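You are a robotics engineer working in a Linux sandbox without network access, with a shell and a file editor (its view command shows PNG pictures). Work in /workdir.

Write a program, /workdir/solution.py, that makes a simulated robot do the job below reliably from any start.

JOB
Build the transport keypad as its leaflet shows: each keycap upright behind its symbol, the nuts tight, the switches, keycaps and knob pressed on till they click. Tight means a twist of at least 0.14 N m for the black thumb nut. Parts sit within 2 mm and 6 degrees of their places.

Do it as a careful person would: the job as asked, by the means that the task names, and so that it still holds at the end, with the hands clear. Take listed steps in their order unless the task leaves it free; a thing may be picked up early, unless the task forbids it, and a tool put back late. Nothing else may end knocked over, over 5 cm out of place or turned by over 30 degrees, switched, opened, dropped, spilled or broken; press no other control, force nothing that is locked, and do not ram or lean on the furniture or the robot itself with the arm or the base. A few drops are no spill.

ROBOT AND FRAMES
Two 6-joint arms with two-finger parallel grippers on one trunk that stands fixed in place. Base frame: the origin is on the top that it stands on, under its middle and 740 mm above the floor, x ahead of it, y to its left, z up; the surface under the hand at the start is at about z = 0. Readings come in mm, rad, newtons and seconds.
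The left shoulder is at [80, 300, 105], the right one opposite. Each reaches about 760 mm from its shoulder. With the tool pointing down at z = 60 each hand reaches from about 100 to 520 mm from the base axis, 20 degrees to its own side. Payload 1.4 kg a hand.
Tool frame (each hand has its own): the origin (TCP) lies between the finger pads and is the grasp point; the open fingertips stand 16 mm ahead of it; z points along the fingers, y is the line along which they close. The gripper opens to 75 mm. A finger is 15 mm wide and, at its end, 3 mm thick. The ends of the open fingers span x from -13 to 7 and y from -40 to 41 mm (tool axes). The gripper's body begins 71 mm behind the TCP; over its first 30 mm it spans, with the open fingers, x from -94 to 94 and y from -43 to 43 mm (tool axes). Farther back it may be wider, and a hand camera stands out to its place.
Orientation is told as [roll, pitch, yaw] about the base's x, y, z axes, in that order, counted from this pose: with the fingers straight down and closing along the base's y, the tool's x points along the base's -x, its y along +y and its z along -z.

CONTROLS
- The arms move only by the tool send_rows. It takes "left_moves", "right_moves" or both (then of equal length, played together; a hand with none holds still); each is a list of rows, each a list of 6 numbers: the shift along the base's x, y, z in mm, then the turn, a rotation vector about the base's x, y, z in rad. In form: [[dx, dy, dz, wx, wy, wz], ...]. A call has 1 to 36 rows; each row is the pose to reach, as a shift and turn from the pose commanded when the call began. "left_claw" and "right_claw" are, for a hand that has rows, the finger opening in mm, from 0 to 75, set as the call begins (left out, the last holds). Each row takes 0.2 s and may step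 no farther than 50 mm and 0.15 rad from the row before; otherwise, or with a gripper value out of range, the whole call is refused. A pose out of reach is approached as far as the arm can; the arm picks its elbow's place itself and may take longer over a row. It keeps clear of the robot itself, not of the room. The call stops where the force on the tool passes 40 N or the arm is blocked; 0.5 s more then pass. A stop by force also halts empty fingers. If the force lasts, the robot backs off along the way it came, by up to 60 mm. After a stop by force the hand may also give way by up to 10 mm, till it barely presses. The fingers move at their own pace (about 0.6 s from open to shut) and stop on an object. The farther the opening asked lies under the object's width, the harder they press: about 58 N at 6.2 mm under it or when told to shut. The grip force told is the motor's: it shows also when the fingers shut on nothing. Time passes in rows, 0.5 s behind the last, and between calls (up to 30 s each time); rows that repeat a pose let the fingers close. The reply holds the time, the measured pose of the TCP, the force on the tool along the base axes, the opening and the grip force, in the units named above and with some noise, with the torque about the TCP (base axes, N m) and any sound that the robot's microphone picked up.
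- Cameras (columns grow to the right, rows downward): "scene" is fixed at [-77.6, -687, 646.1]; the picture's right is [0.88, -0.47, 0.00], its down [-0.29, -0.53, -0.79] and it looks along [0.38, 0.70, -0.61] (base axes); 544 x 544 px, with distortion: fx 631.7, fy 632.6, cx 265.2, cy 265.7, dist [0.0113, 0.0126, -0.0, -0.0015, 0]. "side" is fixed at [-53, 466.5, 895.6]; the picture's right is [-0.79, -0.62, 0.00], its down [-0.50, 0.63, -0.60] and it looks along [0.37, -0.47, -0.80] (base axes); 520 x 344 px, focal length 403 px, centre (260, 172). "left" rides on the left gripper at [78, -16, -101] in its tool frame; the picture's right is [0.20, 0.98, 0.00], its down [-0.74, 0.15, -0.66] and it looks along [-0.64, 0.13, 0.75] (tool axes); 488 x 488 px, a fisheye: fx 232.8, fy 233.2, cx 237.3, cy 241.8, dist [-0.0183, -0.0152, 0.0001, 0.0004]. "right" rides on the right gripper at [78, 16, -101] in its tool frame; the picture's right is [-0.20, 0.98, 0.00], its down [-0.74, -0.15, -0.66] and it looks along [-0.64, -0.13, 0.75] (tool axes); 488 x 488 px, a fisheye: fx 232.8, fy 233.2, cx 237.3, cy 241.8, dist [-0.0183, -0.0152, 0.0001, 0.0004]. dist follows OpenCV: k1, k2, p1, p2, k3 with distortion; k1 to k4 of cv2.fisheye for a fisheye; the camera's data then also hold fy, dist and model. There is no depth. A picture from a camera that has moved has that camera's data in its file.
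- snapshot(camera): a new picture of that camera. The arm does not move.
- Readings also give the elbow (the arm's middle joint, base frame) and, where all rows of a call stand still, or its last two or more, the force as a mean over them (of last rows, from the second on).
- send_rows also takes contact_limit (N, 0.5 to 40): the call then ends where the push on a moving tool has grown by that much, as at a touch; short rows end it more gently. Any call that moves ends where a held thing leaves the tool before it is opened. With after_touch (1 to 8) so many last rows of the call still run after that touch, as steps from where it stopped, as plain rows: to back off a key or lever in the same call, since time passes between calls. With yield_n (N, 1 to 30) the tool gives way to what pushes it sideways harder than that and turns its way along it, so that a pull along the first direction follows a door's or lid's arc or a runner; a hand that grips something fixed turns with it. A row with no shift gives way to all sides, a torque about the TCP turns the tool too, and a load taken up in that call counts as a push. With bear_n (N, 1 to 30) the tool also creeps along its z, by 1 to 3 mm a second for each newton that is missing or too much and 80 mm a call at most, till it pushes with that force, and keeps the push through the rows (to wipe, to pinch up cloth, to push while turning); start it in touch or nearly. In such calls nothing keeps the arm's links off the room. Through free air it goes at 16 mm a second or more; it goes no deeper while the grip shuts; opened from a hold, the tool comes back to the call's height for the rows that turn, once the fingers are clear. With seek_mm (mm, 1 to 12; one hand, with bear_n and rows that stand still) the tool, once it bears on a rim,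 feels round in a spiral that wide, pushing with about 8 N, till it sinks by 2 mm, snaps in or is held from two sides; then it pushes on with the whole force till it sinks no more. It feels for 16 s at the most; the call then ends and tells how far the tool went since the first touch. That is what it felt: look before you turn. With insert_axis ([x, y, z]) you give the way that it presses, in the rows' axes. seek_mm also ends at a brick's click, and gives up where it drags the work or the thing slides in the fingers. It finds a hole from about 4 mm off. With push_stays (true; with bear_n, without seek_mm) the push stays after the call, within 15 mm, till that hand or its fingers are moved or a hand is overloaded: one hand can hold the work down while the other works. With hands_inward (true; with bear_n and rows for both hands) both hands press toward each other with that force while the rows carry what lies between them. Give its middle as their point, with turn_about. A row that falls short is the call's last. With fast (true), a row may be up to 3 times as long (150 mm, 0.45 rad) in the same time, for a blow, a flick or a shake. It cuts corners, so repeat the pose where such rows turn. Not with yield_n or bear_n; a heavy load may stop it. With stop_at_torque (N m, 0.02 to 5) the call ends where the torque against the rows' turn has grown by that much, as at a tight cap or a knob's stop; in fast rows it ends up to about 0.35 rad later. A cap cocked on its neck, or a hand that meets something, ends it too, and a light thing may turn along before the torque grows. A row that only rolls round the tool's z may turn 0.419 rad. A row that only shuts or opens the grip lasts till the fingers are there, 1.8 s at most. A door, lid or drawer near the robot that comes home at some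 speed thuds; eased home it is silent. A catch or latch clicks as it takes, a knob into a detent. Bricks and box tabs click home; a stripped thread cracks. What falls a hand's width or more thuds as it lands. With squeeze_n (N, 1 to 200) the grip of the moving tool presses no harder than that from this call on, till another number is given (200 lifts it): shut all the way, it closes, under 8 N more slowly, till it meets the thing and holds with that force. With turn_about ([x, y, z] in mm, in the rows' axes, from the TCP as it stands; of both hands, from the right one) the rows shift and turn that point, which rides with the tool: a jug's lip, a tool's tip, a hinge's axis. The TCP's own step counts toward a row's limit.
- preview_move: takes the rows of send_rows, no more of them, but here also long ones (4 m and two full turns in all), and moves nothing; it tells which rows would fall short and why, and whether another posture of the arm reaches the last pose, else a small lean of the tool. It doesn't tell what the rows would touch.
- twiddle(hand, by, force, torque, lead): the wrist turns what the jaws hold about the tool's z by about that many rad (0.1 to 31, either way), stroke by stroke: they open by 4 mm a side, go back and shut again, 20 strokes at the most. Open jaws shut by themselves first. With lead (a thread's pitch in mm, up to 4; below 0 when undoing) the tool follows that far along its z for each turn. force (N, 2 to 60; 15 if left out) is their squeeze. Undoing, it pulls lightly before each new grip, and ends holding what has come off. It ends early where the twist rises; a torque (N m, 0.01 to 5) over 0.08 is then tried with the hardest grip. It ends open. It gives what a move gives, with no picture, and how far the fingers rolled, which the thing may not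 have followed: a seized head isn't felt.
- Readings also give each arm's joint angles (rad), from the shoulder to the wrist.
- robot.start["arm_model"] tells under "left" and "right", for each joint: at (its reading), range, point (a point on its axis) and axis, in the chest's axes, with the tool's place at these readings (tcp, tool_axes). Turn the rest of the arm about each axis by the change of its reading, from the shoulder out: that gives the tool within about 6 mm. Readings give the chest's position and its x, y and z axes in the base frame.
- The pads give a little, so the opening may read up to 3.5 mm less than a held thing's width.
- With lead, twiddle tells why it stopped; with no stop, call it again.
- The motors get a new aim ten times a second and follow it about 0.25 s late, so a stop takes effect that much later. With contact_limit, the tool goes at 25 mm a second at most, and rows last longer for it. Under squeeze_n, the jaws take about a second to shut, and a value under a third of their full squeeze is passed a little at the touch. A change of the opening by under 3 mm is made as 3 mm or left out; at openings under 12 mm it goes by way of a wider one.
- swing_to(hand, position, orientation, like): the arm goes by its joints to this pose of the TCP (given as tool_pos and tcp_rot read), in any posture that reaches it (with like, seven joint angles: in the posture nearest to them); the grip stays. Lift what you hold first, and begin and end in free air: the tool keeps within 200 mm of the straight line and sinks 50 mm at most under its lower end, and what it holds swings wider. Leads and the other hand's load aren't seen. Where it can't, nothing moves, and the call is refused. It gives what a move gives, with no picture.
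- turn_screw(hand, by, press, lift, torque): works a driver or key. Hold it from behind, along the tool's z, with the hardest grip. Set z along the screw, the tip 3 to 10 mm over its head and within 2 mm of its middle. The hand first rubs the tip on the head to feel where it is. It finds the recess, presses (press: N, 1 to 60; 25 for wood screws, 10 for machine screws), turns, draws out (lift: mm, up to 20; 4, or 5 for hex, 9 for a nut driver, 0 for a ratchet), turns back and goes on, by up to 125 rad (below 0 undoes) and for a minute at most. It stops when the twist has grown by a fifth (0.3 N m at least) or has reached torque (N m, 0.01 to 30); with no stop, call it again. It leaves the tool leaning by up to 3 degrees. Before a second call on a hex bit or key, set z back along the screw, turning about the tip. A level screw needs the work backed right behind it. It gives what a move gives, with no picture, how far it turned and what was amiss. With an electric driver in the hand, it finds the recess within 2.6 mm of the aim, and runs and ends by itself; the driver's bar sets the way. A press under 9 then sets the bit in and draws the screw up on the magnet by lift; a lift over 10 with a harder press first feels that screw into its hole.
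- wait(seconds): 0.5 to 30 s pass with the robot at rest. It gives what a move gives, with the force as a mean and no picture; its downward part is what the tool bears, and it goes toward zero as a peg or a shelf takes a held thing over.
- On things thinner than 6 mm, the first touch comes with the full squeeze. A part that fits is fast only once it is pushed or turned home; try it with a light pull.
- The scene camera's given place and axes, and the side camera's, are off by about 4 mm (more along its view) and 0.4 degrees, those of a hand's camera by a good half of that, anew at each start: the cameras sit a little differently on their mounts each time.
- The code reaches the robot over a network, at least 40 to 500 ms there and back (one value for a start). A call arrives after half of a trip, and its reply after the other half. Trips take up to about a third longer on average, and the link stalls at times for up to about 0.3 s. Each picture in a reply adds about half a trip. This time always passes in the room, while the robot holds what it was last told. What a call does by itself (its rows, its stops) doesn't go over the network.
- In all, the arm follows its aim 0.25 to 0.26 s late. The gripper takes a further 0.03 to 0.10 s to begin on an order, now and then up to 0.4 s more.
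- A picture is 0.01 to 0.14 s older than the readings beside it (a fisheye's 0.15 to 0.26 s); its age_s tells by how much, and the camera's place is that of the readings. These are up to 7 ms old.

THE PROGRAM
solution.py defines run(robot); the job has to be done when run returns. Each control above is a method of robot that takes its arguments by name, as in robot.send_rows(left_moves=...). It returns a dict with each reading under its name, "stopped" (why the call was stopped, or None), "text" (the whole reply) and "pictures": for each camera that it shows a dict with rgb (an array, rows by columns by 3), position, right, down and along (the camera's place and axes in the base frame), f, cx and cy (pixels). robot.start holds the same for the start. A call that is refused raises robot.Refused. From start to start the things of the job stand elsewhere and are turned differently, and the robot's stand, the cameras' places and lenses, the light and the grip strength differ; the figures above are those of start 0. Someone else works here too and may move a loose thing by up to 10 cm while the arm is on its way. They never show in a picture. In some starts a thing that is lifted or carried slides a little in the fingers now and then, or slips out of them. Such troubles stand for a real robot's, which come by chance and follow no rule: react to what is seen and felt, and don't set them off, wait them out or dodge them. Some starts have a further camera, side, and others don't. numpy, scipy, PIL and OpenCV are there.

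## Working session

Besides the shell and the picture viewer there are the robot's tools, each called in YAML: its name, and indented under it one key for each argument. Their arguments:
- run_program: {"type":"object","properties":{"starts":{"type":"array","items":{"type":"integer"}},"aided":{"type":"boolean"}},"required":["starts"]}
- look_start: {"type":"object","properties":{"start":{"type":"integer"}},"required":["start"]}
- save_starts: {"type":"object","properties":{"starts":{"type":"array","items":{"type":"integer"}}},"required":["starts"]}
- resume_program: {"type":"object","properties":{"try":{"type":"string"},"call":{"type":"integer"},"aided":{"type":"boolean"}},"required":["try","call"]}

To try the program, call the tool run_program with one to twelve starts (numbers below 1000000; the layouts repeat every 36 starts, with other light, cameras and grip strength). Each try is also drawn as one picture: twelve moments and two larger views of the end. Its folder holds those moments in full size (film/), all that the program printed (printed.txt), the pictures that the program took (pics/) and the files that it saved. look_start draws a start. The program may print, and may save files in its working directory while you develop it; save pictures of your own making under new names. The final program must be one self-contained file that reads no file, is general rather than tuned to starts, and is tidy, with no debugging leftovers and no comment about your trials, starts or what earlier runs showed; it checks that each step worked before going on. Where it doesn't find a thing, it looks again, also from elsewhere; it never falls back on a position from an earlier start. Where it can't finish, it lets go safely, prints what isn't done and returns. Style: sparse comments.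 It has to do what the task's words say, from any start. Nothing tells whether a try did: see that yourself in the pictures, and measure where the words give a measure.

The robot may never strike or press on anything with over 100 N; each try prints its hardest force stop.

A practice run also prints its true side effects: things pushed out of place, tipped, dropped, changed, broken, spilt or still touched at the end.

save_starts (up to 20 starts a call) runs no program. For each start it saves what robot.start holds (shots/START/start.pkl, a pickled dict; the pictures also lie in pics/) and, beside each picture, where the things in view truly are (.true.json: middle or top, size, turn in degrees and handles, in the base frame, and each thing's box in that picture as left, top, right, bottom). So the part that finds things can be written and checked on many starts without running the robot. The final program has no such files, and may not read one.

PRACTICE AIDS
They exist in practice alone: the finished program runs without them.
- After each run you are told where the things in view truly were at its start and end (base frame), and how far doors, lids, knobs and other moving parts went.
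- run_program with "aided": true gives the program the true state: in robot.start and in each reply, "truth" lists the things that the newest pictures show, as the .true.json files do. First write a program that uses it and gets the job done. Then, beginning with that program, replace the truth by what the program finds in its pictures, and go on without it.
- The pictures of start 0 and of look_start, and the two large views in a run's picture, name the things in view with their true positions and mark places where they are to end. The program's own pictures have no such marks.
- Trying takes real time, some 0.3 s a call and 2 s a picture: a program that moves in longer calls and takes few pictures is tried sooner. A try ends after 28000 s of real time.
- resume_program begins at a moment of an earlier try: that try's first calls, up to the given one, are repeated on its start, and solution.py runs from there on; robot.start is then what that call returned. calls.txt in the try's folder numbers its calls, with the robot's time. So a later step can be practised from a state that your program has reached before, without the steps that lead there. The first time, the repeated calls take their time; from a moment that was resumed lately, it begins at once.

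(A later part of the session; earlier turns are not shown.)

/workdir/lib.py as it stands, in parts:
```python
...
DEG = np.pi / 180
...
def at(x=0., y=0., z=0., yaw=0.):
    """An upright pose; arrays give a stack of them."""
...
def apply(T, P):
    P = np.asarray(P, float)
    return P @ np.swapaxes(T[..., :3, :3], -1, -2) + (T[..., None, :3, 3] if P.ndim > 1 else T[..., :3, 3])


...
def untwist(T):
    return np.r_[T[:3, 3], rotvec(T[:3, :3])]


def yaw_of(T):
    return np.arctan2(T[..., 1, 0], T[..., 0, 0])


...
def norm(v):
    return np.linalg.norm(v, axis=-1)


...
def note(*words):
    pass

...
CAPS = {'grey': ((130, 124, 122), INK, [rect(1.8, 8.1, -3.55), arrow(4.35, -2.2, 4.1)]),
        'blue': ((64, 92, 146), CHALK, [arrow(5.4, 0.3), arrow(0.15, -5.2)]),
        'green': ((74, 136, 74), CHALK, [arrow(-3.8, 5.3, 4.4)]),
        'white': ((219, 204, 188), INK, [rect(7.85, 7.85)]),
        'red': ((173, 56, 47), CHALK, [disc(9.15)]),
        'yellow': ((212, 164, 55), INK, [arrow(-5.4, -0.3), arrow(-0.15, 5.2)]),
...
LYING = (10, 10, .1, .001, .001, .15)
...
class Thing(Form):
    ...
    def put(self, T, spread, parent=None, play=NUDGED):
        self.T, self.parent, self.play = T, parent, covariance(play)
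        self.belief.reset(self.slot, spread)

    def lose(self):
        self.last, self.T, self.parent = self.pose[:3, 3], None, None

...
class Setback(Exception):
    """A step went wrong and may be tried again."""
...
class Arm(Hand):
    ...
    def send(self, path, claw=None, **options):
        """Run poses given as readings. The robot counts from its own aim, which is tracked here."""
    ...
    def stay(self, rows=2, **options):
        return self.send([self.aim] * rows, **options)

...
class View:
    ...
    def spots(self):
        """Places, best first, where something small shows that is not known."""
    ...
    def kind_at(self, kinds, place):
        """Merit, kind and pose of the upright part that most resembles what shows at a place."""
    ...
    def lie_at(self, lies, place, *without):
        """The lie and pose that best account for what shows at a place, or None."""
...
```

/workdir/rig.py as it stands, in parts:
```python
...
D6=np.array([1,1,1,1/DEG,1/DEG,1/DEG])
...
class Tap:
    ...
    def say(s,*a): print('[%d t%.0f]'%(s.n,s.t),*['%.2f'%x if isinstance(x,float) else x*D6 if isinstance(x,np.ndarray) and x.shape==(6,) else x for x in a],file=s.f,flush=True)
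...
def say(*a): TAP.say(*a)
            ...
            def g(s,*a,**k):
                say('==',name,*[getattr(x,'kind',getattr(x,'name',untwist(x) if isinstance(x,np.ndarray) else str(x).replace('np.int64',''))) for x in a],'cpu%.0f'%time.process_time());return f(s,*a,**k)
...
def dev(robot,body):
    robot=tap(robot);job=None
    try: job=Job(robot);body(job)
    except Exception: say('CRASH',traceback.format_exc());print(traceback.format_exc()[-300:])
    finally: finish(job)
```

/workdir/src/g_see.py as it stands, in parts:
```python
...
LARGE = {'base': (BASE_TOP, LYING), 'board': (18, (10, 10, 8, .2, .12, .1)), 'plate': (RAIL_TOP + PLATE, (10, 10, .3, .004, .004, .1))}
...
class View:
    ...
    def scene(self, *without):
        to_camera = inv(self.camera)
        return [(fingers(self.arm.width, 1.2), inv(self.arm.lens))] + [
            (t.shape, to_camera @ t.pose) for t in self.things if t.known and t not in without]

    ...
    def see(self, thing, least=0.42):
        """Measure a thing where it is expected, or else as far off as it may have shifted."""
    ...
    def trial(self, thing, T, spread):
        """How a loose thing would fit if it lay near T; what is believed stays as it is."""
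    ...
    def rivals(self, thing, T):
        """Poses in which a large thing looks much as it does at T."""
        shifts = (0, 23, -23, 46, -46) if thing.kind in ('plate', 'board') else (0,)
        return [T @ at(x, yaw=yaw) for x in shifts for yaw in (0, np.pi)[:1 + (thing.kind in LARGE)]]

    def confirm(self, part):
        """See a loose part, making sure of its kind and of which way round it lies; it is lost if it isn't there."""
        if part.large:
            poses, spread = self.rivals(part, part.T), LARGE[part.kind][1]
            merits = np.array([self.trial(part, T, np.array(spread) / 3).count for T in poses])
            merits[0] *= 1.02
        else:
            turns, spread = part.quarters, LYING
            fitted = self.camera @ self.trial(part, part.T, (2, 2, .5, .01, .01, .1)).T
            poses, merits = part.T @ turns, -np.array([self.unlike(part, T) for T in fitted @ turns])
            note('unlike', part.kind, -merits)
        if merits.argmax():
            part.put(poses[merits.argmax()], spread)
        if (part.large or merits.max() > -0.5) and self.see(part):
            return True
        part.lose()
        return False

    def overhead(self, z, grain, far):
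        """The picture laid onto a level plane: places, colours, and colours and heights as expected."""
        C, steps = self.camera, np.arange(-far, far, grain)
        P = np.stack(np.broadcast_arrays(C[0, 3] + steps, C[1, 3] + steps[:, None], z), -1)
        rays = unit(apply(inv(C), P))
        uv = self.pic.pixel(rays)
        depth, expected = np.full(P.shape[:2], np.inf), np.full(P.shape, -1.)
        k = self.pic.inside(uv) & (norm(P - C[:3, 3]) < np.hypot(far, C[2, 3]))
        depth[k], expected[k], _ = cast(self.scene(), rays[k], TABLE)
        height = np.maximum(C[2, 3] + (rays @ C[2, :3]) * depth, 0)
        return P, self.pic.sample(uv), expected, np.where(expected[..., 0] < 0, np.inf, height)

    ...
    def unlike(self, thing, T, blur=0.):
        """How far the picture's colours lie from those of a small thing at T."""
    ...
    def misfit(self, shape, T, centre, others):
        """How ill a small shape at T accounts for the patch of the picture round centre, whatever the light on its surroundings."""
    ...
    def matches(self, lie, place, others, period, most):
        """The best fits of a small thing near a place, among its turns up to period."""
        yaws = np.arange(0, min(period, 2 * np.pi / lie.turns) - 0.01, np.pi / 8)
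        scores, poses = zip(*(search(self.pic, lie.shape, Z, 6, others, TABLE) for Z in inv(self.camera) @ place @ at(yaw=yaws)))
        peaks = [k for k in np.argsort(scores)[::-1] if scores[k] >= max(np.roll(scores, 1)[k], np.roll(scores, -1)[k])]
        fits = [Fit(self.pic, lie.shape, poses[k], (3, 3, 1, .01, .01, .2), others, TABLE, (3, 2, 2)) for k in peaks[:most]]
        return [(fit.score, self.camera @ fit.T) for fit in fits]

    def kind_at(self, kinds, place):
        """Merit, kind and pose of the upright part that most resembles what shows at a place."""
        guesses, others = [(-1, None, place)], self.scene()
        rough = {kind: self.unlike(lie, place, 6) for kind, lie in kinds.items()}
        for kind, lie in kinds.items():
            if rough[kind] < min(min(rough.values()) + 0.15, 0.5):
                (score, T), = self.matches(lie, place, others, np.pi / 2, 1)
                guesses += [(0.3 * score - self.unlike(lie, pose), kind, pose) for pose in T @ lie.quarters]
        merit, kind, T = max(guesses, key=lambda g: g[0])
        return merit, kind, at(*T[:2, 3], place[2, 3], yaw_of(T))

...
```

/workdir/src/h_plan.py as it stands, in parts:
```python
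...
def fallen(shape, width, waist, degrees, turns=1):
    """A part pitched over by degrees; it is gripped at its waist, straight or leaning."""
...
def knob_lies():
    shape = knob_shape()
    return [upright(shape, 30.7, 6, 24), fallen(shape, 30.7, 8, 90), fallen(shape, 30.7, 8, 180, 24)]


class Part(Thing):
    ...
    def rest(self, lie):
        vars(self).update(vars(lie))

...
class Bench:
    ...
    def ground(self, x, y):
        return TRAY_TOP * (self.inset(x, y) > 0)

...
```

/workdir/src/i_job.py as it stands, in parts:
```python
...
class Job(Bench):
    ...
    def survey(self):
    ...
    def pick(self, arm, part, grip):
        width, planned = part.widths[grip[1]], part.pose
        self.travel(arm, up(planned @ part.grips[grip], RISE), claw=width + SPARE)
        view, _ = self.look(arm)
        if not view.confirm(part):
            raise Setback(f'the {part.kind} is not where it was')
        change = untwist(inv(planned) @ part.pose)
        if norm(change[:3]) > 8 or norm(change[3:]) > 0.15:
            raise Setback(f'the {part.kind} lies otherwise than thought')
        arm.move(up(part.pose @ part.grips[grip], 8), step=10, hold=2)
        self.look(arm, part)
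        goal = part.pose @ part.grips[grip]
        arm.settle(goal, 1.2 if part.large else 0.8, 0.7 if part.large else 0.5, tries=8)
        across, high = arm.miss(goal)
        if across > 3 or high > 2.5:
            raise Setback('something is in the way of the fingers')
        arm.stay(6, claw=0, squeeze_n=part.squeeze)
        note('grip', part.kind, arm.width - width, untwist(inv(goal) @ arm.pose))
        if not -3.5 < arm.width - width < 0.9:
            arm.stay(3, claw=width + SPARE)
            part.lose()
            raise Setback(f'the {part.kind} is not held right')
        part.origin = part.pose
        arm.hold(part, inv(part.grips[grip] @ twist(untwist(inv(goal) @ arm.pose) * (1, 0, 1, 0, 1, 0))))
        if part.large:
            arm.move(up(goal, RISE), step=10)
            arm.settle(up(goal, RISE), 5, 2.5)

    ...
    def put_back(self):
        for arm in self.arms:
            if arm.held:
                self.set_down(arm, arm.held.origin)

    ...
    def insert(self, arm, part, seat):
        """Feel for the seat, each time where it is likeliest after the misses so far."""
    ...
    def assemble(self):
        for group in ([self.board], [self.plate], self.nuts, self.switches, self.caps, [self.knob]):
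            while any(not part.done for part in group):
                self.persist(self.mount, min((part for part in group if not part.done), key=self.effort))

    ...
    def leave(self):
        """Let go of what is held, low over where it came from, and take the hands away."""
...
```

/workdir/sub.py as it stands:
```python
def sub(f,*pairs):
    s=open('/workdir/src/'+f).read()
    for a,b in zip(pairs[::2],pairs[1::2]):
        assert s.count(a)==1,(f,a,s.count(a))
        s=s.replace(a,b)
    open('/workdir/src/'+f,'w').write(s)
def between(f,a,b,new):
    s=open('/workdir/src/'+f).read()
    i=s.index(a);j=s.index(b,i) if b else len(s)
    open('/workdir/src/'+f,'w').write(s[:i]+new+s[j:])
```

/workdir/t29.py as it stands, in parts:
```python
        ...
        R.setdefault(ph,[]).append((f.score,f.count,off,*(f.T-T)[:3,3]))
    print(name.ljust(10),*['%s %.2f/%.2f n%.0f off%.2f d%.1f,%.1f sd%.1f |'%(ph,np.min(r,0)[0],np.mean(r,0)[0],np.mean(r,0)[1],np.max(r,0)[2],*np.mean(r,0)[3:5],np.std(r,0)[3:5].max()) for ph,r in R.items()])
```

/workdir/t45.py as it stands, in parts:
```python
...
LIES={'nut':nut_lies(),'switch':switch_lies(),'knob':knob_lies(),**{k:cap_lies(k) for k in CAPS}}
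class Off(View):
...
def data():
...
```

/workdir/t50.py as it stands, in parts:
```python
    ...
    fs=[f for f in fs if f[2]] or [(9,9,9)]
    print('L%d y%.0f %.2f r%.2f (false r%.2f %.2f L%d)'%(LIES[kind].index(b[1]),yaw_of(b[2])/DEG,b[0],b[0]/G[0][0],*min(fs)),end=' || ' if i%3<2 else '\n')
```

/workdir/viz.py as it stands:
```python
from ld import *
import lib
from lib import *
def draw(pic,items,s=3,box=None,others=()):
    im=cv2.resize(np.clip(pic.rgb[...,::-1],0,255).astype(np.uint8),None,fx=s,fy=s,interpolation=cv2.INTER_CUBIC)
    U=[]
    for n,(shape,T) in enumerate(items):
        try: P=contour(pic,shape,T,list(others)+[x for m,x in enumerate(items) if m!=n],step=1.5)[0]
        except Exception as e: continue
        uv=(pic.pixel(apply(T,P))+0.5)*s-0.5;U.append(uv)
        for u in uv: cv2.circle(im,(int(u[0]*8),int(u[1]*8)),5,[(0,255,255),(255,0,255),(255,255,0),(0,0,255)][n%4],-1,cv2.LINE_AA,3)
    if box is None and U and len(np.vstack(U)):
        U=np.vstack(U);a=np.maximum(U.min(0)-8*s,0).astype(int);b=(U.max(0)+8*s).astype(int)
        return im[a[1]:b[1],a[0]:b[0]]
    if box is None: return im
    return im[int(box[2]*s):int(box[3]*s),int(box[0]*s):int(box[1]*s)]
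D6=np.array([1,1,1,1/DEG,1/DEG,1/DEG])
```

```bash
cd /workdir && cat > t52.py <<'E'
from t45 import *
K={k:l[0] for k,l in LIES.items()}
for i,(run,n,kind,t,v) in enumerate(data()):
    o=Off(v);S=o.spots();t0=time.time()
    c=np.array(t['centre']) if t else apply(o.C@inv(v['lens']),(25,0,75))
    k=norm(S[:,:2]-c[:2]).argmin();x,y,_=S[k];z=8*(c[2]>11)
    m,kd,T=o.kind_at(K,at(x,y,z))
    r=o.lie_at(LIES[kind]+([K[kd]] if m>-0.2 and kd!=kind else []),at(x,y,z));b=min(o.guesses[1:],key=lambda g:g[0])
    if i%3==0: print(run[2:],n,kind,t and t['tilt'],end=' ')
    print(kd,'%.2f'%m,'->',r and (r[0] in LIES[kind] and 'L%d y%.0f'%(LIES[kind].index(r[0]),yaw_of(r[1])/DEG)),'%.2f/%.2f'%(b[0],o.guesses[0][0]),end=' || ' if i%3<2 else '\n')
E
python3 t52.py
```

```text
2:289 60 nut 90 nut -0.20 -> L1 y119 0.27/0.38 || nut -0.14 -> L1 y118 0.34/0.38 || nut -0.21 -> L1 y122 0.25/0.38
2:289 94 nut 90 nut -0.27 -> L1 y-91 0.28/0.38 || nut -0.19 -> L1 y-89 0.33/0.38 || nut -0.18 -> L1 y-92 0.26/0.38
2:289 120 knob None switch -0.11 -> L1 y-88 0.30/0.38 || white 0.14 -> False 0.29/0.34 || white 0.13 -> False 0.17/0.26
2:297 72 nut 0 nut 0.18 -> L0 y-1 0.31/0.38 || nut 0.19 -> L0 y-3 0.18/0.38 || nut 0.21 -> L0 y3 0.21/0.38
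2:297 116 switch 72 switch -0.26 -> L1 y156 0.19/0.25 || grey -0.27 -> L1 y154 0.23/0.26 || switch -0.22 -> L1 y150 0.14/0.22
2:297 143 switch 72 knob -0.19 -> L1 y-174 0.18/0.22 || grey -0.08 -> L1 y-179 0.17/0.21 || grey -0.12 -> L1 y-178 0.14/0.19
2:297 170 switch 72 switch -0.22 -> L1 y-121 0.17/0.26 || switch -0.22 -> L1 y-117 0.19/0.24 || switch -0.16 -> L1 y-114 0.17/0.24
2:297 196 switch 72 white -0.29 -> L1 y123 0.19/0.24 || switch -0.26 -> L1 y123 0.19/0.23 || switch -0.24 -> L1 y120 0.15/0.22
3:289 59 nut 90 nut -0.21 -> L1 y120 0.25/0.38 || nut -0.14 -> L1 y118 0.32/0.38 || nut -0.22 -> L1 y122 0.26/0.38
3:289 91 nut 90 nut -0.23 -> L1 y-86 0.32/0.38 || nut -0.17 -> L1 y-89 0.33/0.38 || nut -0.31 -> L1 y-90 0.28/0.38
3:289 117 knob None grey -0.15 -> L1 y-89 0.28/0.38 || switch -0.12 -> L1 y-87 0.34/0.36 || grey -0.13 -> None 0.35/0.33
3:289 139 grey 180 grey 0.00 -> L2 y61 0.13/0.24 || grey 0.01 -> L2 y60 0.19/0.29 || grey -0.01 -> L2 y60 0.18/0.28
3:289 166 white 101 switch -0.22 -> L1 y-121 0.15/0.21 || switch -0.22 -> L1 y-121 0.32/0.32 || switch -0.20 -> L1 y-121 0.12/0.22
3:289 195 purple None purple -0.22 -> L1 y-115 0.13/0.32 || purple -0.25 -> L1 y-115 0.22/0.38 || purple -0.19 -> L1 y-114 0.15/0.29
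3:289 230 switch 72 grey -0.33 -> L1 y-178 0.20/0.26 || white -0.30 -> L1 y-178 0.24/0.29 || switch -0.21 -> L1 y161 0.21/0.26
3:289 258 switch 72 switch -0.28 -> L1 y-92 0.19/0.28 || switch -0.23 -> L1 y-92 0.27/0.31 || switch -0.22 -> L1 y-87 0.16/0.24
3:289 279 switch 72 grey -0.34 -> L1 y91 0.25/0.29 || grey -0.27 -> None 0.33/0.32 || switch -0.27 -> L1 y91 0.14/0.21
3:289 306 switch 72 switch -0.20 -> L1 y-122 0.20/0.28 || switch -0.35 -> L1 y-122 0.25/0.30 || switch -0.22 -> L1 y-118 0.15/0.25
3:289 333 switch 72 grey -0.13 -> L1 y178 0.15/0.21 || nut -0.17 -> L1 y178 0.14/0.22 || grey -0.14 -> L1 y-178 0.15/0.21
3:297 53 nut 90 nut -0.16 -> L1 y118 0.27/0.38 || nut -0.11 -> L1 y118 0.27/0.38 || nut -0.16 -> L1 y119 0.25/0.38
3:297 86 nut 90 nut -0.20 -> L1 y120 0.25/0.38 || nut -0.11 -> L1 y121 0.26/0.38 || nut -0.22 -> L1 y122 0.25/0.38
3:297 112 knob None knob -0.05 -> L1 y-85 0.33/0.38 || knob -0.12 -> None 0.49/0.38 || grey -0.03 -> None 0.34/0.32
3:297 154 red None red -0.48 -> L2 y59 0.16/0.38 || red -0.36 -> L2 y61 0.20/0.38 || red -0.47 -> L2 y60 0.16/0.38
3:297 178 purple None blue 0.11 -> False 0.37/0.38 || blue 0.12 -> None 0.40/0.38 || blue 0.11 -> False 0.37/0.38
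3:297 204 green 101 green -0.27 -> L1 y119 0.16/0.29 || green -0.27 -> L1 y120 0.14/0.28 || green -0.25 -> L1 y119 0.15/0.34
3:297 228 switch 72 switch -0.28 -> L1 y155 0.18/0.25 || switch -0.18 -> L1 y153 0.24/0.28 || switch -0.24 -> L1 y149 0.15/0.22
3:297 248 switch 72 white -0.32 -> L1 y154 0.18/0.28 || switch -0.20 -> L1 y151 0.26/0.29 || switch -0.24 -> L1 y151 0.15/0.22
3:297 275 switch 72 switch -0.21 -> L1 y-122 0.18/0.26 || switch -0.22 -> L1 y-122 0.20/0.24 || switch -0.14 -> L1 y-117 0.18/0.24
3:297 295 switch 72 switch -0.27 -> L1 y124 0.19/0.24 || switch -0.26 -> L1 y122 0.19/0.23 || switch -0.21 -> L1 y120 0.17/0.23
3:301 62 nut 90 nut -0.27 -> L1 y-89 0.23/0.38 || nut -0.11 -> L1 y-88 0.25/0.38 || nut -0.26 -> L1 y-84 0.26/0.38
3:301 82 nut 90 nut -0.28 -> L1 y-88 0.26/0.38 || nut -0.15 -> None 0.39/0.38 || nut -0.20 -> L1 y-90 0.24/0.38
3:301 115 knob None grey -0.13 -> L1 y-57 0.28/0.38 || knob -0.11 -> L1 y-61 0.33/0.38 || grey -0.10 -> L1 y116 0.31/0.38
3:301 138 red None purple -0.18 -> None 0.64/0.38 || red -0.28 -> None 0.55/0.38 || blue 0.07 -> None 0.52/0.38
3:301 164 grey 101 switch -0.18 -> L1 y-90 0.17/0.25 || grey -0.18 -> L1 y-90 0.20/0.29 || grey -0.18 -> L1 y-90 0.16/0.22
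3:301 184 white 0 white 0.14 -> L0 y7 0.20/0.28 || white 0.15 -> L0 y7 0.20/0.29 || white 0.12 -> L0 y7 0.20/0.29
3:301 213 purple None purple -0.21 -> L1 y-119 0.13/0.33 || purple -0.23 -> L1 y-119 0.20/0.38 || purple -0.19 -> L1 y-119 0.15/0.29
3:301 233 blue 101 blue -0.29 -> L1 y42 0.21/0.38 || blue -0.26 -> L1 y42 0.22/0.38 || blue -0.24 -> L1 y43 0.17/0.38
```

```bash
cd /workdir && for k in knob nut switch grey white red; do echo $k $(grep -h -A1 "# spot .* $k " runs/021*/out.txt | grep -B1 " fit $k 0.[5-9]" | grep '# spot' | awk '{print $NF}' | sort -n | head -14 | tr '\n' ' '); done; grep -h "fit knob" runs/021*/out.txt | awk '{print $5}' | sort -n | tr '\n' ' ' | cut -c1-700
```

```text
knob 0.08 0.10 0.10 0.10 0.11 0.11 0.11 0.11 0.12 0.13 0.13 0.14 0.14 0.18
nut 0.18 0.19 0.20 0.20 0.20 0.20 0.20 0.21 0.21 0.21 0.21 0.21 0.21 0.22
switch -0.20 -0.05 0.02 0.03 0.03 0.04 0.04 0.05 0.05 0.05 0.06 0.06 0.07 0.07
grey -0.10 0.01 0.08 0.09 0.13 0.13 0.14 0.14 0.14 0.15 0.15 0.17 0.18
white 0.10 0.12 0.13 0.14 0.15 0.15 0.15 0.15 0.16 0.16 0.16 0.16
red 0.14 0.16 0.17 0.18 0.18 0.18 0.19 0.19 0.19 0.19 0.19 0.21
0.14 0.15 0.16 0.16 0.16 0.16 0.16 0.17 0.17 0.18 0.18 0.19 0.19 0.20 0.20 0.23 0.25 0.25 0.27 0.28 0.28 0.28 0.30 0.33 0.34 0.35 0.35 0.35 0.36 0.36 0.38 0.39 0.39 0.39 0.40 0.40 0.40 0.40 0.41 0.41 0.41 0.42 0.42 0.42 0.42 0.42 0.42 0.42 0.42 0.43 0.43 0.44 0.44 0.45 0.45 0.46 0.46 0.47 0.47 0.47 0.48 0.49 0.51 0.51 0.52 0.53 0.53 0.53 0.53 0.54 0.56 0.58 0.58 0.58 0.59 0.59 0.59 0.61 0.65 0.66 0.66 0.67 0.67 0.67 0.68 0.68 0.68 0.69 0.70 0.70 0.70 0.71 0.72 0.73 0.73 0.74 0.74 0.74 0.75 0.75 0.75 0.75 0.76 0.76 0.77 0.78 0.78 0.78 0.79 0.79 0.80 0.80 0.80 0.81 0.81 0.81 0.82 0.82 0.83 0.84 0.84 0.84 0.89 0.90 0.91 0.91 0.95 0.96 0.98 0.98 0.98 
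```

```bash
cd /workdir && python3 - <<'E'
from sub import *
between('g_see.py','    def kind_at(',None,'''    def upright_at(self, lies, place, others):
        """Merit, lie and pose of the upright part that most resembles what shows at a place."""
        rough, guesses = [self.unlike(lie, place, 6) for lie in lies], [(-1, None, place)]
        for lie in (lie for lie, o in zip(lies, rough) if o < min(min(rough) + 0.15, 0.5)):
            (score, T), = self.matches(lie, place, others, np.pi / 2, 1)
            guesses += [(0.3 * score - self.unlike(lie, pose), lie, pose) for pose in T @ lie.quarters]
        return max(guesses, key=lambda g: g[0])

    def make_out(self, place, uprights, lost, *without):
        """The lie and pose of what shows at a place: an upright part, a lost one lying anyhow, or None."""
        others, centre = self.scene(*without), apply(place, (0, 0, 8))
        merit, lie, T = self.upright_at(uprights, place, others)
        lie = lie if merit > -0.2 else None
        if lost and merit < 0.05:
            guesses = [(min(1.8 * self.misfit([], place, centre, others), 0.38), lie, T)]
            for way in dict.fromkeys([*lost, lie or lost[0]]):
                guesses += [(self.misfit(way.shape, pose, centre, others) * (3 - score), way, pose)
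                            for score, pose in self.matches(way, place, others, 2 * np.pi, 4)]
            _, lie, T = min(guesses, key=lambda g: g[0])
        note('spot', place[:3, 3].round(), merit, lie and (lie.size.round(), lie.shape[0].colour), yaw_of(T) / DEG)
        return lie, at(*T[:2, 3], place[2, 3], yaw_of(T))

    def find_small(self, parts, wanted, ground):
        """Try each kind of part on every unexplained spot."""
        uprights = list(dict.fromkeys(part.lies[0] for part in parts))
        for x, y, _ in self.spots()[:14]:
            missing = [part for part in wanted if part.T is None and not part.large]
            if not missing:
                break
            lie, T = self.make_out(at(x, y, ground(x, y)), uprights, [way for p in missing if p.last is not None for way in p.lies])
            for part in [p for p in missing if lie in p.lies][:1]:
                part.rest(lie)
                part.put(T, LYING)
                if not self.see(part):
                    part.T = None
''')
between('g_see.py','    def confirm(','    def overhead(','''    def confirm(self, part):
        """See a loose part, making sure of its kind and of how it lies; it is lost if it isn't there."""
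        if not part.large and part.last is not None and part.onward is None:
            lie, T = self.make_out(at(*part.T[:3, 3]), part.lies[:1], part.lies, part)
            if lie in part.lies[1:]:
                part.rest(lie)
                part.put(T, LYING)
        poses, merits, spread = [part.T], np.zeros(1), LYING
        if part.large:
            poses, spread = self.rivals(part, part.T), LARGE[part.kind][1]
            merits = np.array([self.trial(part, T, np.array(spread) / 3).count for T in poses])
            merits[0] *= 1.02
        elif part.onward is None:
            fitted = self.camera @ self.trial(part, part.T, (2, 2, .5, .01, .01, .1)).T
            poses, merits = part.T @ part.quarters, -np.array([self.unlike(part, T) for T in fitted @ part.quarters])
            note('unlike', part.kind, -merits)
        if merits.argmax():
            part.put(poses[merits.argmax()], spread)
        if merits.max() > -0.5 and self.see(part):
            return True
        part.lose()
        return False

''')
sub('h_plan.py',", fallen(shape, 30.7, 8, 90), fallen(shape, 30.7, 8, 180, 24)]",", fallen(shape, 30.7, 8, 90)]")
sub('i_job.py',"""        width, planned = part.widths[grip[1]], part.pose
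""","""        width, planned, grips = part.widths[grip[1]], part.pose, part.grips
""","if norm(change[:3]) > 8 or norm(change[3:]) > 0.15:","if norm(change[:3]) > 8 or norm(change[3:]) > 0.15 or part.grips is not grips:")
E
python3 build.py
cat > dev_slip.py <<'E'
import sys; sys.path.insert(0,'/workdir')
from rig import *
import rig
Tap.limit=4200
def body(job):
    rng=np.random.default_rng(int(abs(job.arms[0].read[0,3])*100));left={}
    odds={'nut':.6,'switch':.35,'knob':.5,**{k:.4 for k in CAPS}}
    route=job.route
    def route2(arm,goal):
        path=route(arm,goal);part=arm.held
        if part and not part.large and id(part) not in left and len(path)>5:
            left[id(part)]=1
            if rng.random()<odds[part.kind]:
                k=int(rng.uniform(.15,1)*len(path));w=arm.width
                arm.send(path[:k]);arm.held=None;part.T,part.parent=arm.pose@part.T,None
                arm.send(path[k:k+2] or path[-1:],claw=w+5);arm.stay(3,claw=0);p=part.T[:3,3];part.lose()
                say('DROP',part.kind,p.round())
                raise Setback(f'the {part.kind} slipped out')
        return path
    job.route=route2
    find=job.find
    def find2(part):
        try: find(part)
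        finally:
            T=[t for t in job.working.robot.snapshot(camera=job.working.name).get('truth',[]) if part.kind in t['name'] and (t.get('tilt') or part.kind in CAPS or part.T is None or norm(np.array(t['centre'][:2])-part.T[:2,3])<25)]
            say('FOUND',part.kind,part.T is not None and (untwist(part.T)*D6).round()[[0,1,2,5]],[l.shape is part.shape for l in part.lies].index(True) if not part.large else '',[(t['centre'],t.get('yaw'),t.get('tilt')) for t in T])
    job.find=find2
    persist=job.persist
    def persist2(step,part):
        try: persist(step,part)
        except Stuck as e:
            if part.large or 'time' in str(e): raise
            say('STUCK',e);part.done=True;part.skip=1
            with contextlib.suppress(Setback): job.put_back()
    job.persist=persist2
    try:
        job.survey();job.persist(job.set_base,job.base);job.assemble()
    except (Stuck,Setback) as e: say('STUCK',e);print('STUCK',e)
    else: say('BUILT');print('BUILT')
    job.leave()
def run(robot): dev(robot,body)
E
cp dev_slip.py solution.py; python3 -c "import lib"; cat rp.py | head -30
```

```text
# rp.py RUN START... : replay the survey's pictures through the present code; logs in /tmp/rp/START/out.txt
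import rig
from rig import *
from show import load_views,run_dir
from ev import compare
class FR: Refused=Exception
first=True
def replay(run,st):
    global first
    V=[v for v in load_views(f'{run}:{st}')];r=FR();r.start=pickle.load(open(run_dir(f'{run}:{st}')+'/calls.pkl','rb'))[0][2]
    os.makedirs(f'/tmp/rp/{st}',exist_ok=True);os.chdir(f'/tmp/rp/{st}');rig.VIEWS.clear()
    if first: tap(r);first=False
    else: rig.TAP=Tap(r)
    job=Job(r);V=[v for k,v in enumerate(V) if k not in(0,4)][:18];t0=time.process_time()
    def picture(arm):
        v=V.pop(0);assert v['name']==arm.name;arm.follow(v['read']);arm.play=v['play'];arm.width=v['width'];rig.TAP.n=v['n'];return v['pic']
    def visit(point,roll=0,arms=None):
        if not V: raise StopIteration
        return View(job.arms[V[0]['name']=='right'],job.things)
    Arm.picture=picture;Arm.move=lambda *a,**k:None;job.visit=visit
    try: job.survey()
    except StopIteration: pass
    print(st,st%36,compare(st,[(t.kind,t.T) for t in job.things[2:]]),'%.0fs'%(time.process_time()-t0),flush=True)
    del job.visit;save('job',job);finish(job);return job
if __name__=='__main__':
    for st in sys.argv[2:]: replay(int(sys.argv[1]),int(st))
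```

```bash
cd /workdir && (python3 rp.py 21 288 289 290 292 293 296 > o1.txt 2>&1 & python3 rp.py 21 297 298 299 301 302 314 > o2.txt 2>&1; wait); cut -c1-250 o1.txt o2.txt
```

```text
288 0 shift L[0. 0.] R[0. 0.] [] 29s
289 1 shift L[0. 0.] R[0. 0.] [] 24s
290 2 shift L[0. 0.] R[0. 0.] [] 24s
292 4 shift L[0. 0.] R[0. 0.] [] 21s
293 5 shift L[0. 0.] R[0. 0.] [] 23s
296 8 shift L[0. 0.] R[0. 0.] [] 22s
297 9 shift L[0. 0.] R[0. 0.] [] 25s
298 10 shift L[0. 0.] R[0. 0.] [] 24s
299 11 shift L[0. 0.] R[0. 0.] [] 23s
301 13 shift L[0. 0.] R[0. 0.] [] 23s
302 14 shift L[0. 0.] R[0. 0.] [] 20s
314 26 shift L[0. 0.] R[0. 0.] [] 20s
```

```bash
cd /workdir && cat ev.py; grep END /tmp/rp/289/out.txt | cut -c1-100; grep -c 'END.*None' /tmp/rp/{288,289,290,292,293,296,297,298,299,301,302,314}/out.txt
```

```text
# ev.py RUN : what the survey found against the truth, less a common shift per arm
from viz import *
import sys,glob,re
from t12 import truth
def compare(st,found):
    T=truth(st%36);rows=[]
    for kind,P in found:
        if P is None: rows.append((kind,None));continue
        c=[x for x in T if kind in x['name'].split() and (kind!='switch' or x['size'][0]<30) and (kind!='board' or 'circ' in x['name'])]
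        if not c: continue
        p=apply(P,(0,0,7.7*(kind=='board')))[:2];x=min(c,key=lambda x:norm(np.array(x['centre'][:2])-p))
        n={'white':4,'red':4,'purple':2,'switch':4}.get(kind,1)
        rows.append((kind,p-x['centre'][:2],wrap(yaw_of(P)-x['yaw']*DEG,2*np.pi/n)/DEG*(kind!='nut'),tilt_of(P)/DEG-x['tilt']))
    out=[];sh={}
    left=lambda k:k in('switch','board','plate')
    for s in(1,0): sh[s]=np.median([r[1] for r in rows if r[1] is not None and left(r[0])==s] or [(0,0)],0)
    for r in rows:
        if r[1] is None: out.append(r[0]+' MISSING');continue
        d=min(norm(r[1]-sh[s]) for s in((0,1) if r[0]=='base' else (int(left(r[0])),)))
        if d>4+3*(r[0]=='base') or abs(r[2])>4 or abs(r[3])>2: out.append('%s d%.0f y%.0f t%.0f'%(r[0],d,r[2],r[3]))
    return 'shift L%s R%s %s'%(sh[1].round(),sh[0].round(),out)
if __name__=='__main__':
  for d in sorted(glob.glob('runs/%03d_*'%int(sys.argv[1]))):
    st=int(d.split('start')[1]);found=[];txt=open(d+'/out.txt').read()
    for m in re.finditer(r'END (\w+) (None|\[.*?\])',txt):
        found.append((m[1],None if m[2]=='None' else twist(np.array(m[2][1:-1].split(),float)/D6)))
    print(st,st%36,compare(st,found),re.findall(r'cpu\d+',txt)[-1],re.findall(r'place (.*)',txt))
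[39 t0] END rack [276.35 342.89  -0.02   0.01   0.    -0.42] 
[39 t0] END tray [ 298.44 -258.54   -0.05    0.      0.01   -0.64] 
[39 t0] END base [ 201.46   42.73   -0.     -0.03   -0.   -146.55] False
[39 t0] END board [362.77 427.08  18.37  -5.45   6.26  93.35] False
[39 t0] END plate [309.33 321.13  19.87   0.04  -0.45 -90.34] False
[39 t0] END nut [ 374.08 -229.26    8.     -0.      0.      0.91] False
[39 t0] END nut [ 374.47 -169.31    8.     -0.      0.     -5.42] False
[39 t0] END switch [226.85 409.58   8.    -0.     0.    33.39] False
[39 t0] END switch [240.48 359.81   8.     0.    -0.    41.44] False
[39 t0] END switch [220.85 259.1    7.99   0.    -0.    -1.28] False
[39 t0] END switch [161.74 343.24   8.01  -0.     0.     0.04] False
[39 t0] END switch [220.96 315.     8.    -0.    -0.    -0.61] False
[39 t0] END switch [160.91 286.74   8.    -0.     0.    -1.69] False
[39 t0] END switch [162.2  398.99   8.     0.    -0.    -1.09] False
[39 t0] END grey [ 209.43 -201.51    8.      0.      0.    -90.25] False
[39 t0] END blue [ 279.31 -230.16    8.01    0.     -0.    -90.75] False
[39 t0] END green [ 205.52 -295.68    8.01   -0.     -0.    -25.49] False
[39 t0] END white [ 292.08 -326.21    8.     -0.     -0.     74.7 ] False
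[39 t0] END red [ 279.93 -174.05    8.      0.     -0.     -0.57] False
[39 t0] END yellow [ 208.77 -257.5     8.     -0.     -0.    -90.74] False
[39 t0] END purple [ 275.7  -271.17    8.02   -0.     -0.    116.19] False
[39 t0] END knob [ 373.68 -319.73    8.01    0.      0.      7.97] False
/tmp/rp/288/out.txt:0
/tmp/rp/289/out.txt:0
/tmp/rp/290/out.txt:0
/tmp/rp/292/out.txt:0
/tmp/rp/293/out.txt:0
/tmp/rp/296/out.txt:0
/tmp/rp/297/out.txt:0
/tmp/rp/298/out.txt:0
/tmp/rp/299/out.txt:0
/tmp/rp/301/out.txt:0
/tmp/rp/302/out.txt:0
/tmp/rp/314/out.txt:0
```

run_program:
  starts: [327,330,331,336]
  aided: true

```text
start 327: the program ran to its end; ended at 1446 s after 1024 calls; force stops 0; side effects: none; picture: runs/024_start327/film.png
truly, at the start (base frame, mm): keypad base middle [318.0, 105.0, 20.0], turned -170.0 degrees; circuit board middle [450.0, 441.0, 26.0], turned -133.0 degrees; switch plate middle [385.0, 346.0, 19.0], turned -90.0 degrees; black thumb nut middle [407.0, -132.0, 15.0], turned -178.0 degrees; black thumb nut middle [421.0, -192.0, 15.0], turned 178.0 degrees; key switch middle [316.0, 411.0, 16.0], turned -28.0 degrees; key switch middle [296.0, 358.0, 16.0], turned -60.0 degrees; key switch middle [297.0, 318.0, 16.0], turned -91.0 degrees; key switch middle [296.0, 262.0, 16.0], turned -91.0 degrees; key switch middle [238.0, 403.0, 16.0], turned -91.0 degrees; key switch middle [250.0, 365.0, 16.0], turned 34.0 degrees; key switch middle [245.0, 311.0, 16.0], turned 145.0 degrees; grey keycap middle [257.0, -160.0, 13.0], turned -92.0 degrees; blue keycap middle [315.0, -202.0, 13.0], turned -140.0 degrees; green keycap middle [244.0, -286.0, 13.0], turned 142.0 degrees; white keycap middle [322.0, -303.0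, 13.0], turned -92.0 degrees
truly, at the end (base frame, mm): keypad base middle [230.0, 29.0, 20.0], turned 149.0 degrees; circuit board middle [230.0, 30.0, 30.0], turned 149.0 degrees; switch plate middle [230.0, 29.0, 27.0], turned 149.0 degrees; black thumb nut middle [132.0, 88.0, 35.0], turned -124.0 degrees; black thumb nut middle [329.0, -31.0, 35.0], turned -61.0 degrees; key switch middle [305.0, -16.0, 31.0], turned 59.0 degrees; key switch middle [266.0, 8.0, 31.0], turned -31.0 degrees; key switch middle [207.0, 43.0, 31.0], turned 149.0 degrees; key switch middle [285.0, -4.0, 31.0], turned -31.0 degrees; key switch middle [226.0, 31.0, 31.0], turned 149.0 degrees; key switch middle [246.0, 20.0, 31.0], turned 59.0 degrees; key switch middle [187.0, 55.0, 31.0], turned 59.0 degrees; grey keycap middle [305.0, -16.0, 41.0], turned 149.0 degrees; blue keycap middle [285.0, -4.0, 41.0], turned 149.0 degrees; green keycap middle [266.0, 8.0, 41.0], turned 149.0 degrees; white keycap middle [246.0, 20.0, 41.0], turned -121.0 degrees
BUILT

start 330: the program ran to its end; ended at 1365 s after 905 calls; force stops 0; side effects: none; picture: runs/024_start330/film.png
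truly, at the start (base frame, mm): keypad base middle [241.0, -171.0, 20.0], turned -46.0 degrees; circuit board middle [451.0, 203.0, 25.0], turned 179.0 degrees; switch plate middle [328.0, 117.0, 19.0], turned -90.0 degrees; black thumb nut middle [365.0, -377.0, 15.0], turned -117.0 degrees; black thumb nut middle [367.0, -429.0, 15.0], turned 176.0 degrees; key switch middle [241.0, 201.0, 16.0], turned -90.0 degrees; key switch middle [233.0, 130.0, 16.0], turned -134.0 degrees; key switch middle [241.0, 89.0, 16.0], turned -90.0 degrees; key switch middle [241.0, 33.0, 16.0], turned -90.0 degrees; key switch middle [181.0, 173.0, 16.0], turned -90.0 degrees; key switch middle [181.0, 117.0, 16.0], turned -90.0 degrees; key switch middle [164.0, 49.0, 16.0], turned 88.0 degrees; grey keycap middle [192.0, -409.0, 13.0], turned 101.0 degrees; blue keycap middle [272.0, -425.0, 13.0], turned -94.0 degrees; green keycap middle [197.0, -504.0, 13.0], turned -94.0 degrees; white keycap middle [265.0, -536.0, 13.0], turned -94.0 degrees
truly, at the end (base frame, mm): keypad base middle [238.0, -93.0, 20.0], turned 10.0 degrees; circuit board middle [238.0, -92.0, 30.0], turned 10.0 degrees; switch plate middle [238.0, -93.0, 27.0], turned 10.0 degrees; black thumb nut middle [351.0, -74.0, 35.0], turned 8.0 degrees; black thumb nut middle [120.0, -104.0, 39.0], turned 25.0 degrees; key switch middle [289.0, -84.0, 31.0], turned -170.0 degrees; key switch middle [243.0, -92.0, 31.0], turned -170.0 degrees; key switch middle [153.0, -108.0, 31.0], turned -80.0 degrees; key switch middle [175.0, -104.0, 31.0], turned -80.0 degrees; key switch middle [266.0, -88.0, 31.0], turned 100.0 degrees; key switch middle [221.0, -96.0, 31.0], turned -80.0 degrees; key switch middle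 [198.0, -100.0, 31.0], turned 100.0 degrees; grey keycap middle [153.0, -108.0, 41.0], turned 9.0 degrees; blue keycap middle [175.0, -104.0, 41.0], turned 10.0 degrees; green keycap middle [198.0, -100.0, 41.0], turned 9.0 degrees; white keycap middle [218.0, -107.0, 38.0], turned -88.0 degrees
BUILT

start 331: the program ran to its end; ended at 3135 s after 1878 calls; force stops 0; side effects: none; picture: runs/024_start331/film.png
truly, at the start (base frame, mm): keypad base middle [359.0, 35.0, 20.0], turned -8.0 degrees; circuit board middle [338.0, 379.0, 26.0], turned -88.0 degrees; switch plate middle [377.0, 372.0, 19.0], turned -87.0 degrees; black thumb nut middle [404.0, -161.0, 15.0], turned 146.0 degrees; black thumb nut middle [410.0, -207.0, 15.0], turned 176.0 degrees; key switch middle [284.0, 451.0, 16.0], turned -87.0 degrees; key switch middle [288.0, 395.0, 16.0], turned -87.0 degrees; key switch middle [291.0, 339.0, 16.0], turned -87.0 degrees; key switch middle [294.0, 284.0, 16.0], turned -87.0 degrees; key switch middle [226.0, 420.0, 16.0], turned -87.0 degrees; key switch middle [229.0, 364.0, 16.0], turned -87.0 degrees; key switch middle [250.0, 324.0, 16.0], turned 62.0 degrees; grey keycap middle [247.0, -170.0, 13.0], turned -94.0 degrees; blue keycap middle [315.0, -203.0, 13.0], turned -94.0 degrees; green keycap middle [240.0, -282.0, 13.0], turned -94.0 degrees; white keycap middle [308.0, -314.0, 13.0], turned -94.0 degrees
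truly, at the end (base frame, mm): keypad base middle [192.0, -15.0, 20.0], turned -130.0 degrees; circuit board middle [192.0, -15.0, 30.0], turned -130.0 degrees; switch plate middle [192.0, -15.0, 27.0], turned -130.0 degrees; black thumb nut middle [119.0, -104.0, 35.0], turned 55.0 degrees; black thumb nut middle [266.0, 73.0, 35.0], turned 106.0 degrees; key switch middle [233.0, 34.0, 31.0], turned 50.0 degrees; key switch middle [174.0, -37.0, 31.0], turned 50.0 degrees; key switch middle [218.0, 16.0, 31.0], turned -130.0 degrees; key switch middle [262.0, 267.0, 15.0], turned 0.0 degrees; grey keycap middle [248.0, 52.0, 41.0], turned -130.0 degrees; blue keycap middle [233.0, 34.0, 41.0], turned -130.0 degrees; green keycap middle [218.0, 16.0, 41.0], turned -130.0 degrees; white keycap middle [204.0, -1.0, 40.0], turned 50.0 degrees; red keycap middle [189.0, -19.0, 40.0], turned -130.0 degrees; yellow keycap middle [174.0, -37.0, 40.0], turned -130.0 degrees; purple keycap middle [311.0, -263.0, 13.0], turned -93.0 degrees
BUILT

start 336: the program ran to its end; ended at 2594 s after 1832 calls; force stops 0; side effects: none; picture: runs/024_start336/film.png
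truly, at the start (base frame, mm): keypad base middle [290.0, 132.0, 20.0], turned -154.0 degrees; circuit board middle [466.0, 629.0, 23.0], turned 50.0 degrees; switch plate middle [378.0, 516.0, 19.0], turned -94.0 degrees; black thumb nut middle [421.0, -33.0, 15.0], turned -180.0 degrees; black thumb nut middle [421.0, -93.0, 15.0], turned 180.0 degrees; key switch middle [305.0, 531.0, 16.0], turned -51.0 degrees; key switch middle [289.0, 494.0, 16.0], turned -94.0 degrees; key switch middle [285.0, 438.0, 16.0], turned -94.0 degrees; key switch middle [234.0, 582.0, 16.0], turned -94.0 degrees; key switch middle [246.0, 540.0, 16.0], turned 63.0 degrees; key switch middle [227.0, 470.0, 16.0], turned -94.0 degrees; grey keycap middle [256.0, -67.0, 13.0], turned -90.0 degrees; blue keycap middle [326.0, -95.0, 13.0], turned -90.0 degrees; green keycap middle [256.0, -179.0, 13.0], turned -90.0 degrees; white keycap middle [326.0, -207.0, 13.0], turned -90.0 degrees; red keycap middle [326.0, -39.0, 13.0], turned -90.0 degrees
truly, at the end (base frame, mm): keypad base middle [249.0, 71.0, 20.0], turned 12.0 degrees; circuit board middle [250.0, 71.0, 30.0], turned 12.0 degrees; switch plate middle [249.0, 71.0, 27.0], turned 11.0 degrees; black thumb nut middle [137.0, 48.0, 35.0], turned 23.0 degrees; black thumb nut middle [362.0, 94.0, 35.0], turned 21.0 degrees; key switch middle [386.0, 428.0, 16.0], turned -137.0 degrees; key switch middle [186.0, 59.0, 31.0], turned 102.0 degrees; key switch middle [209.0, 63.0, 31.0], turned -169.0 degrees; key switch middle [277.0, 77.0, 31.0], turned -169.0 degrees; key switch middle [232.0, 68.0, 31.0], turned -79.0 degrees; key switch middle [299.0, 82.0, 31.0], turned -79.0 degrees; grey keycap middle [260.0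, -77.0, 13.0], turned -91.0 degrees; blue keycap middle [186.0, 59.0, 41.0], turned 11.0 degrees; green keycap middle [209.0, 63.0, 41.0], turned 11.0 degrees; white keycap middle [237.0, 57.0, 38.0], turned -166.0 degrees; red keycap middle [254.0, 72.0, 41.0], turned -169.0 degrees
BUILT
```

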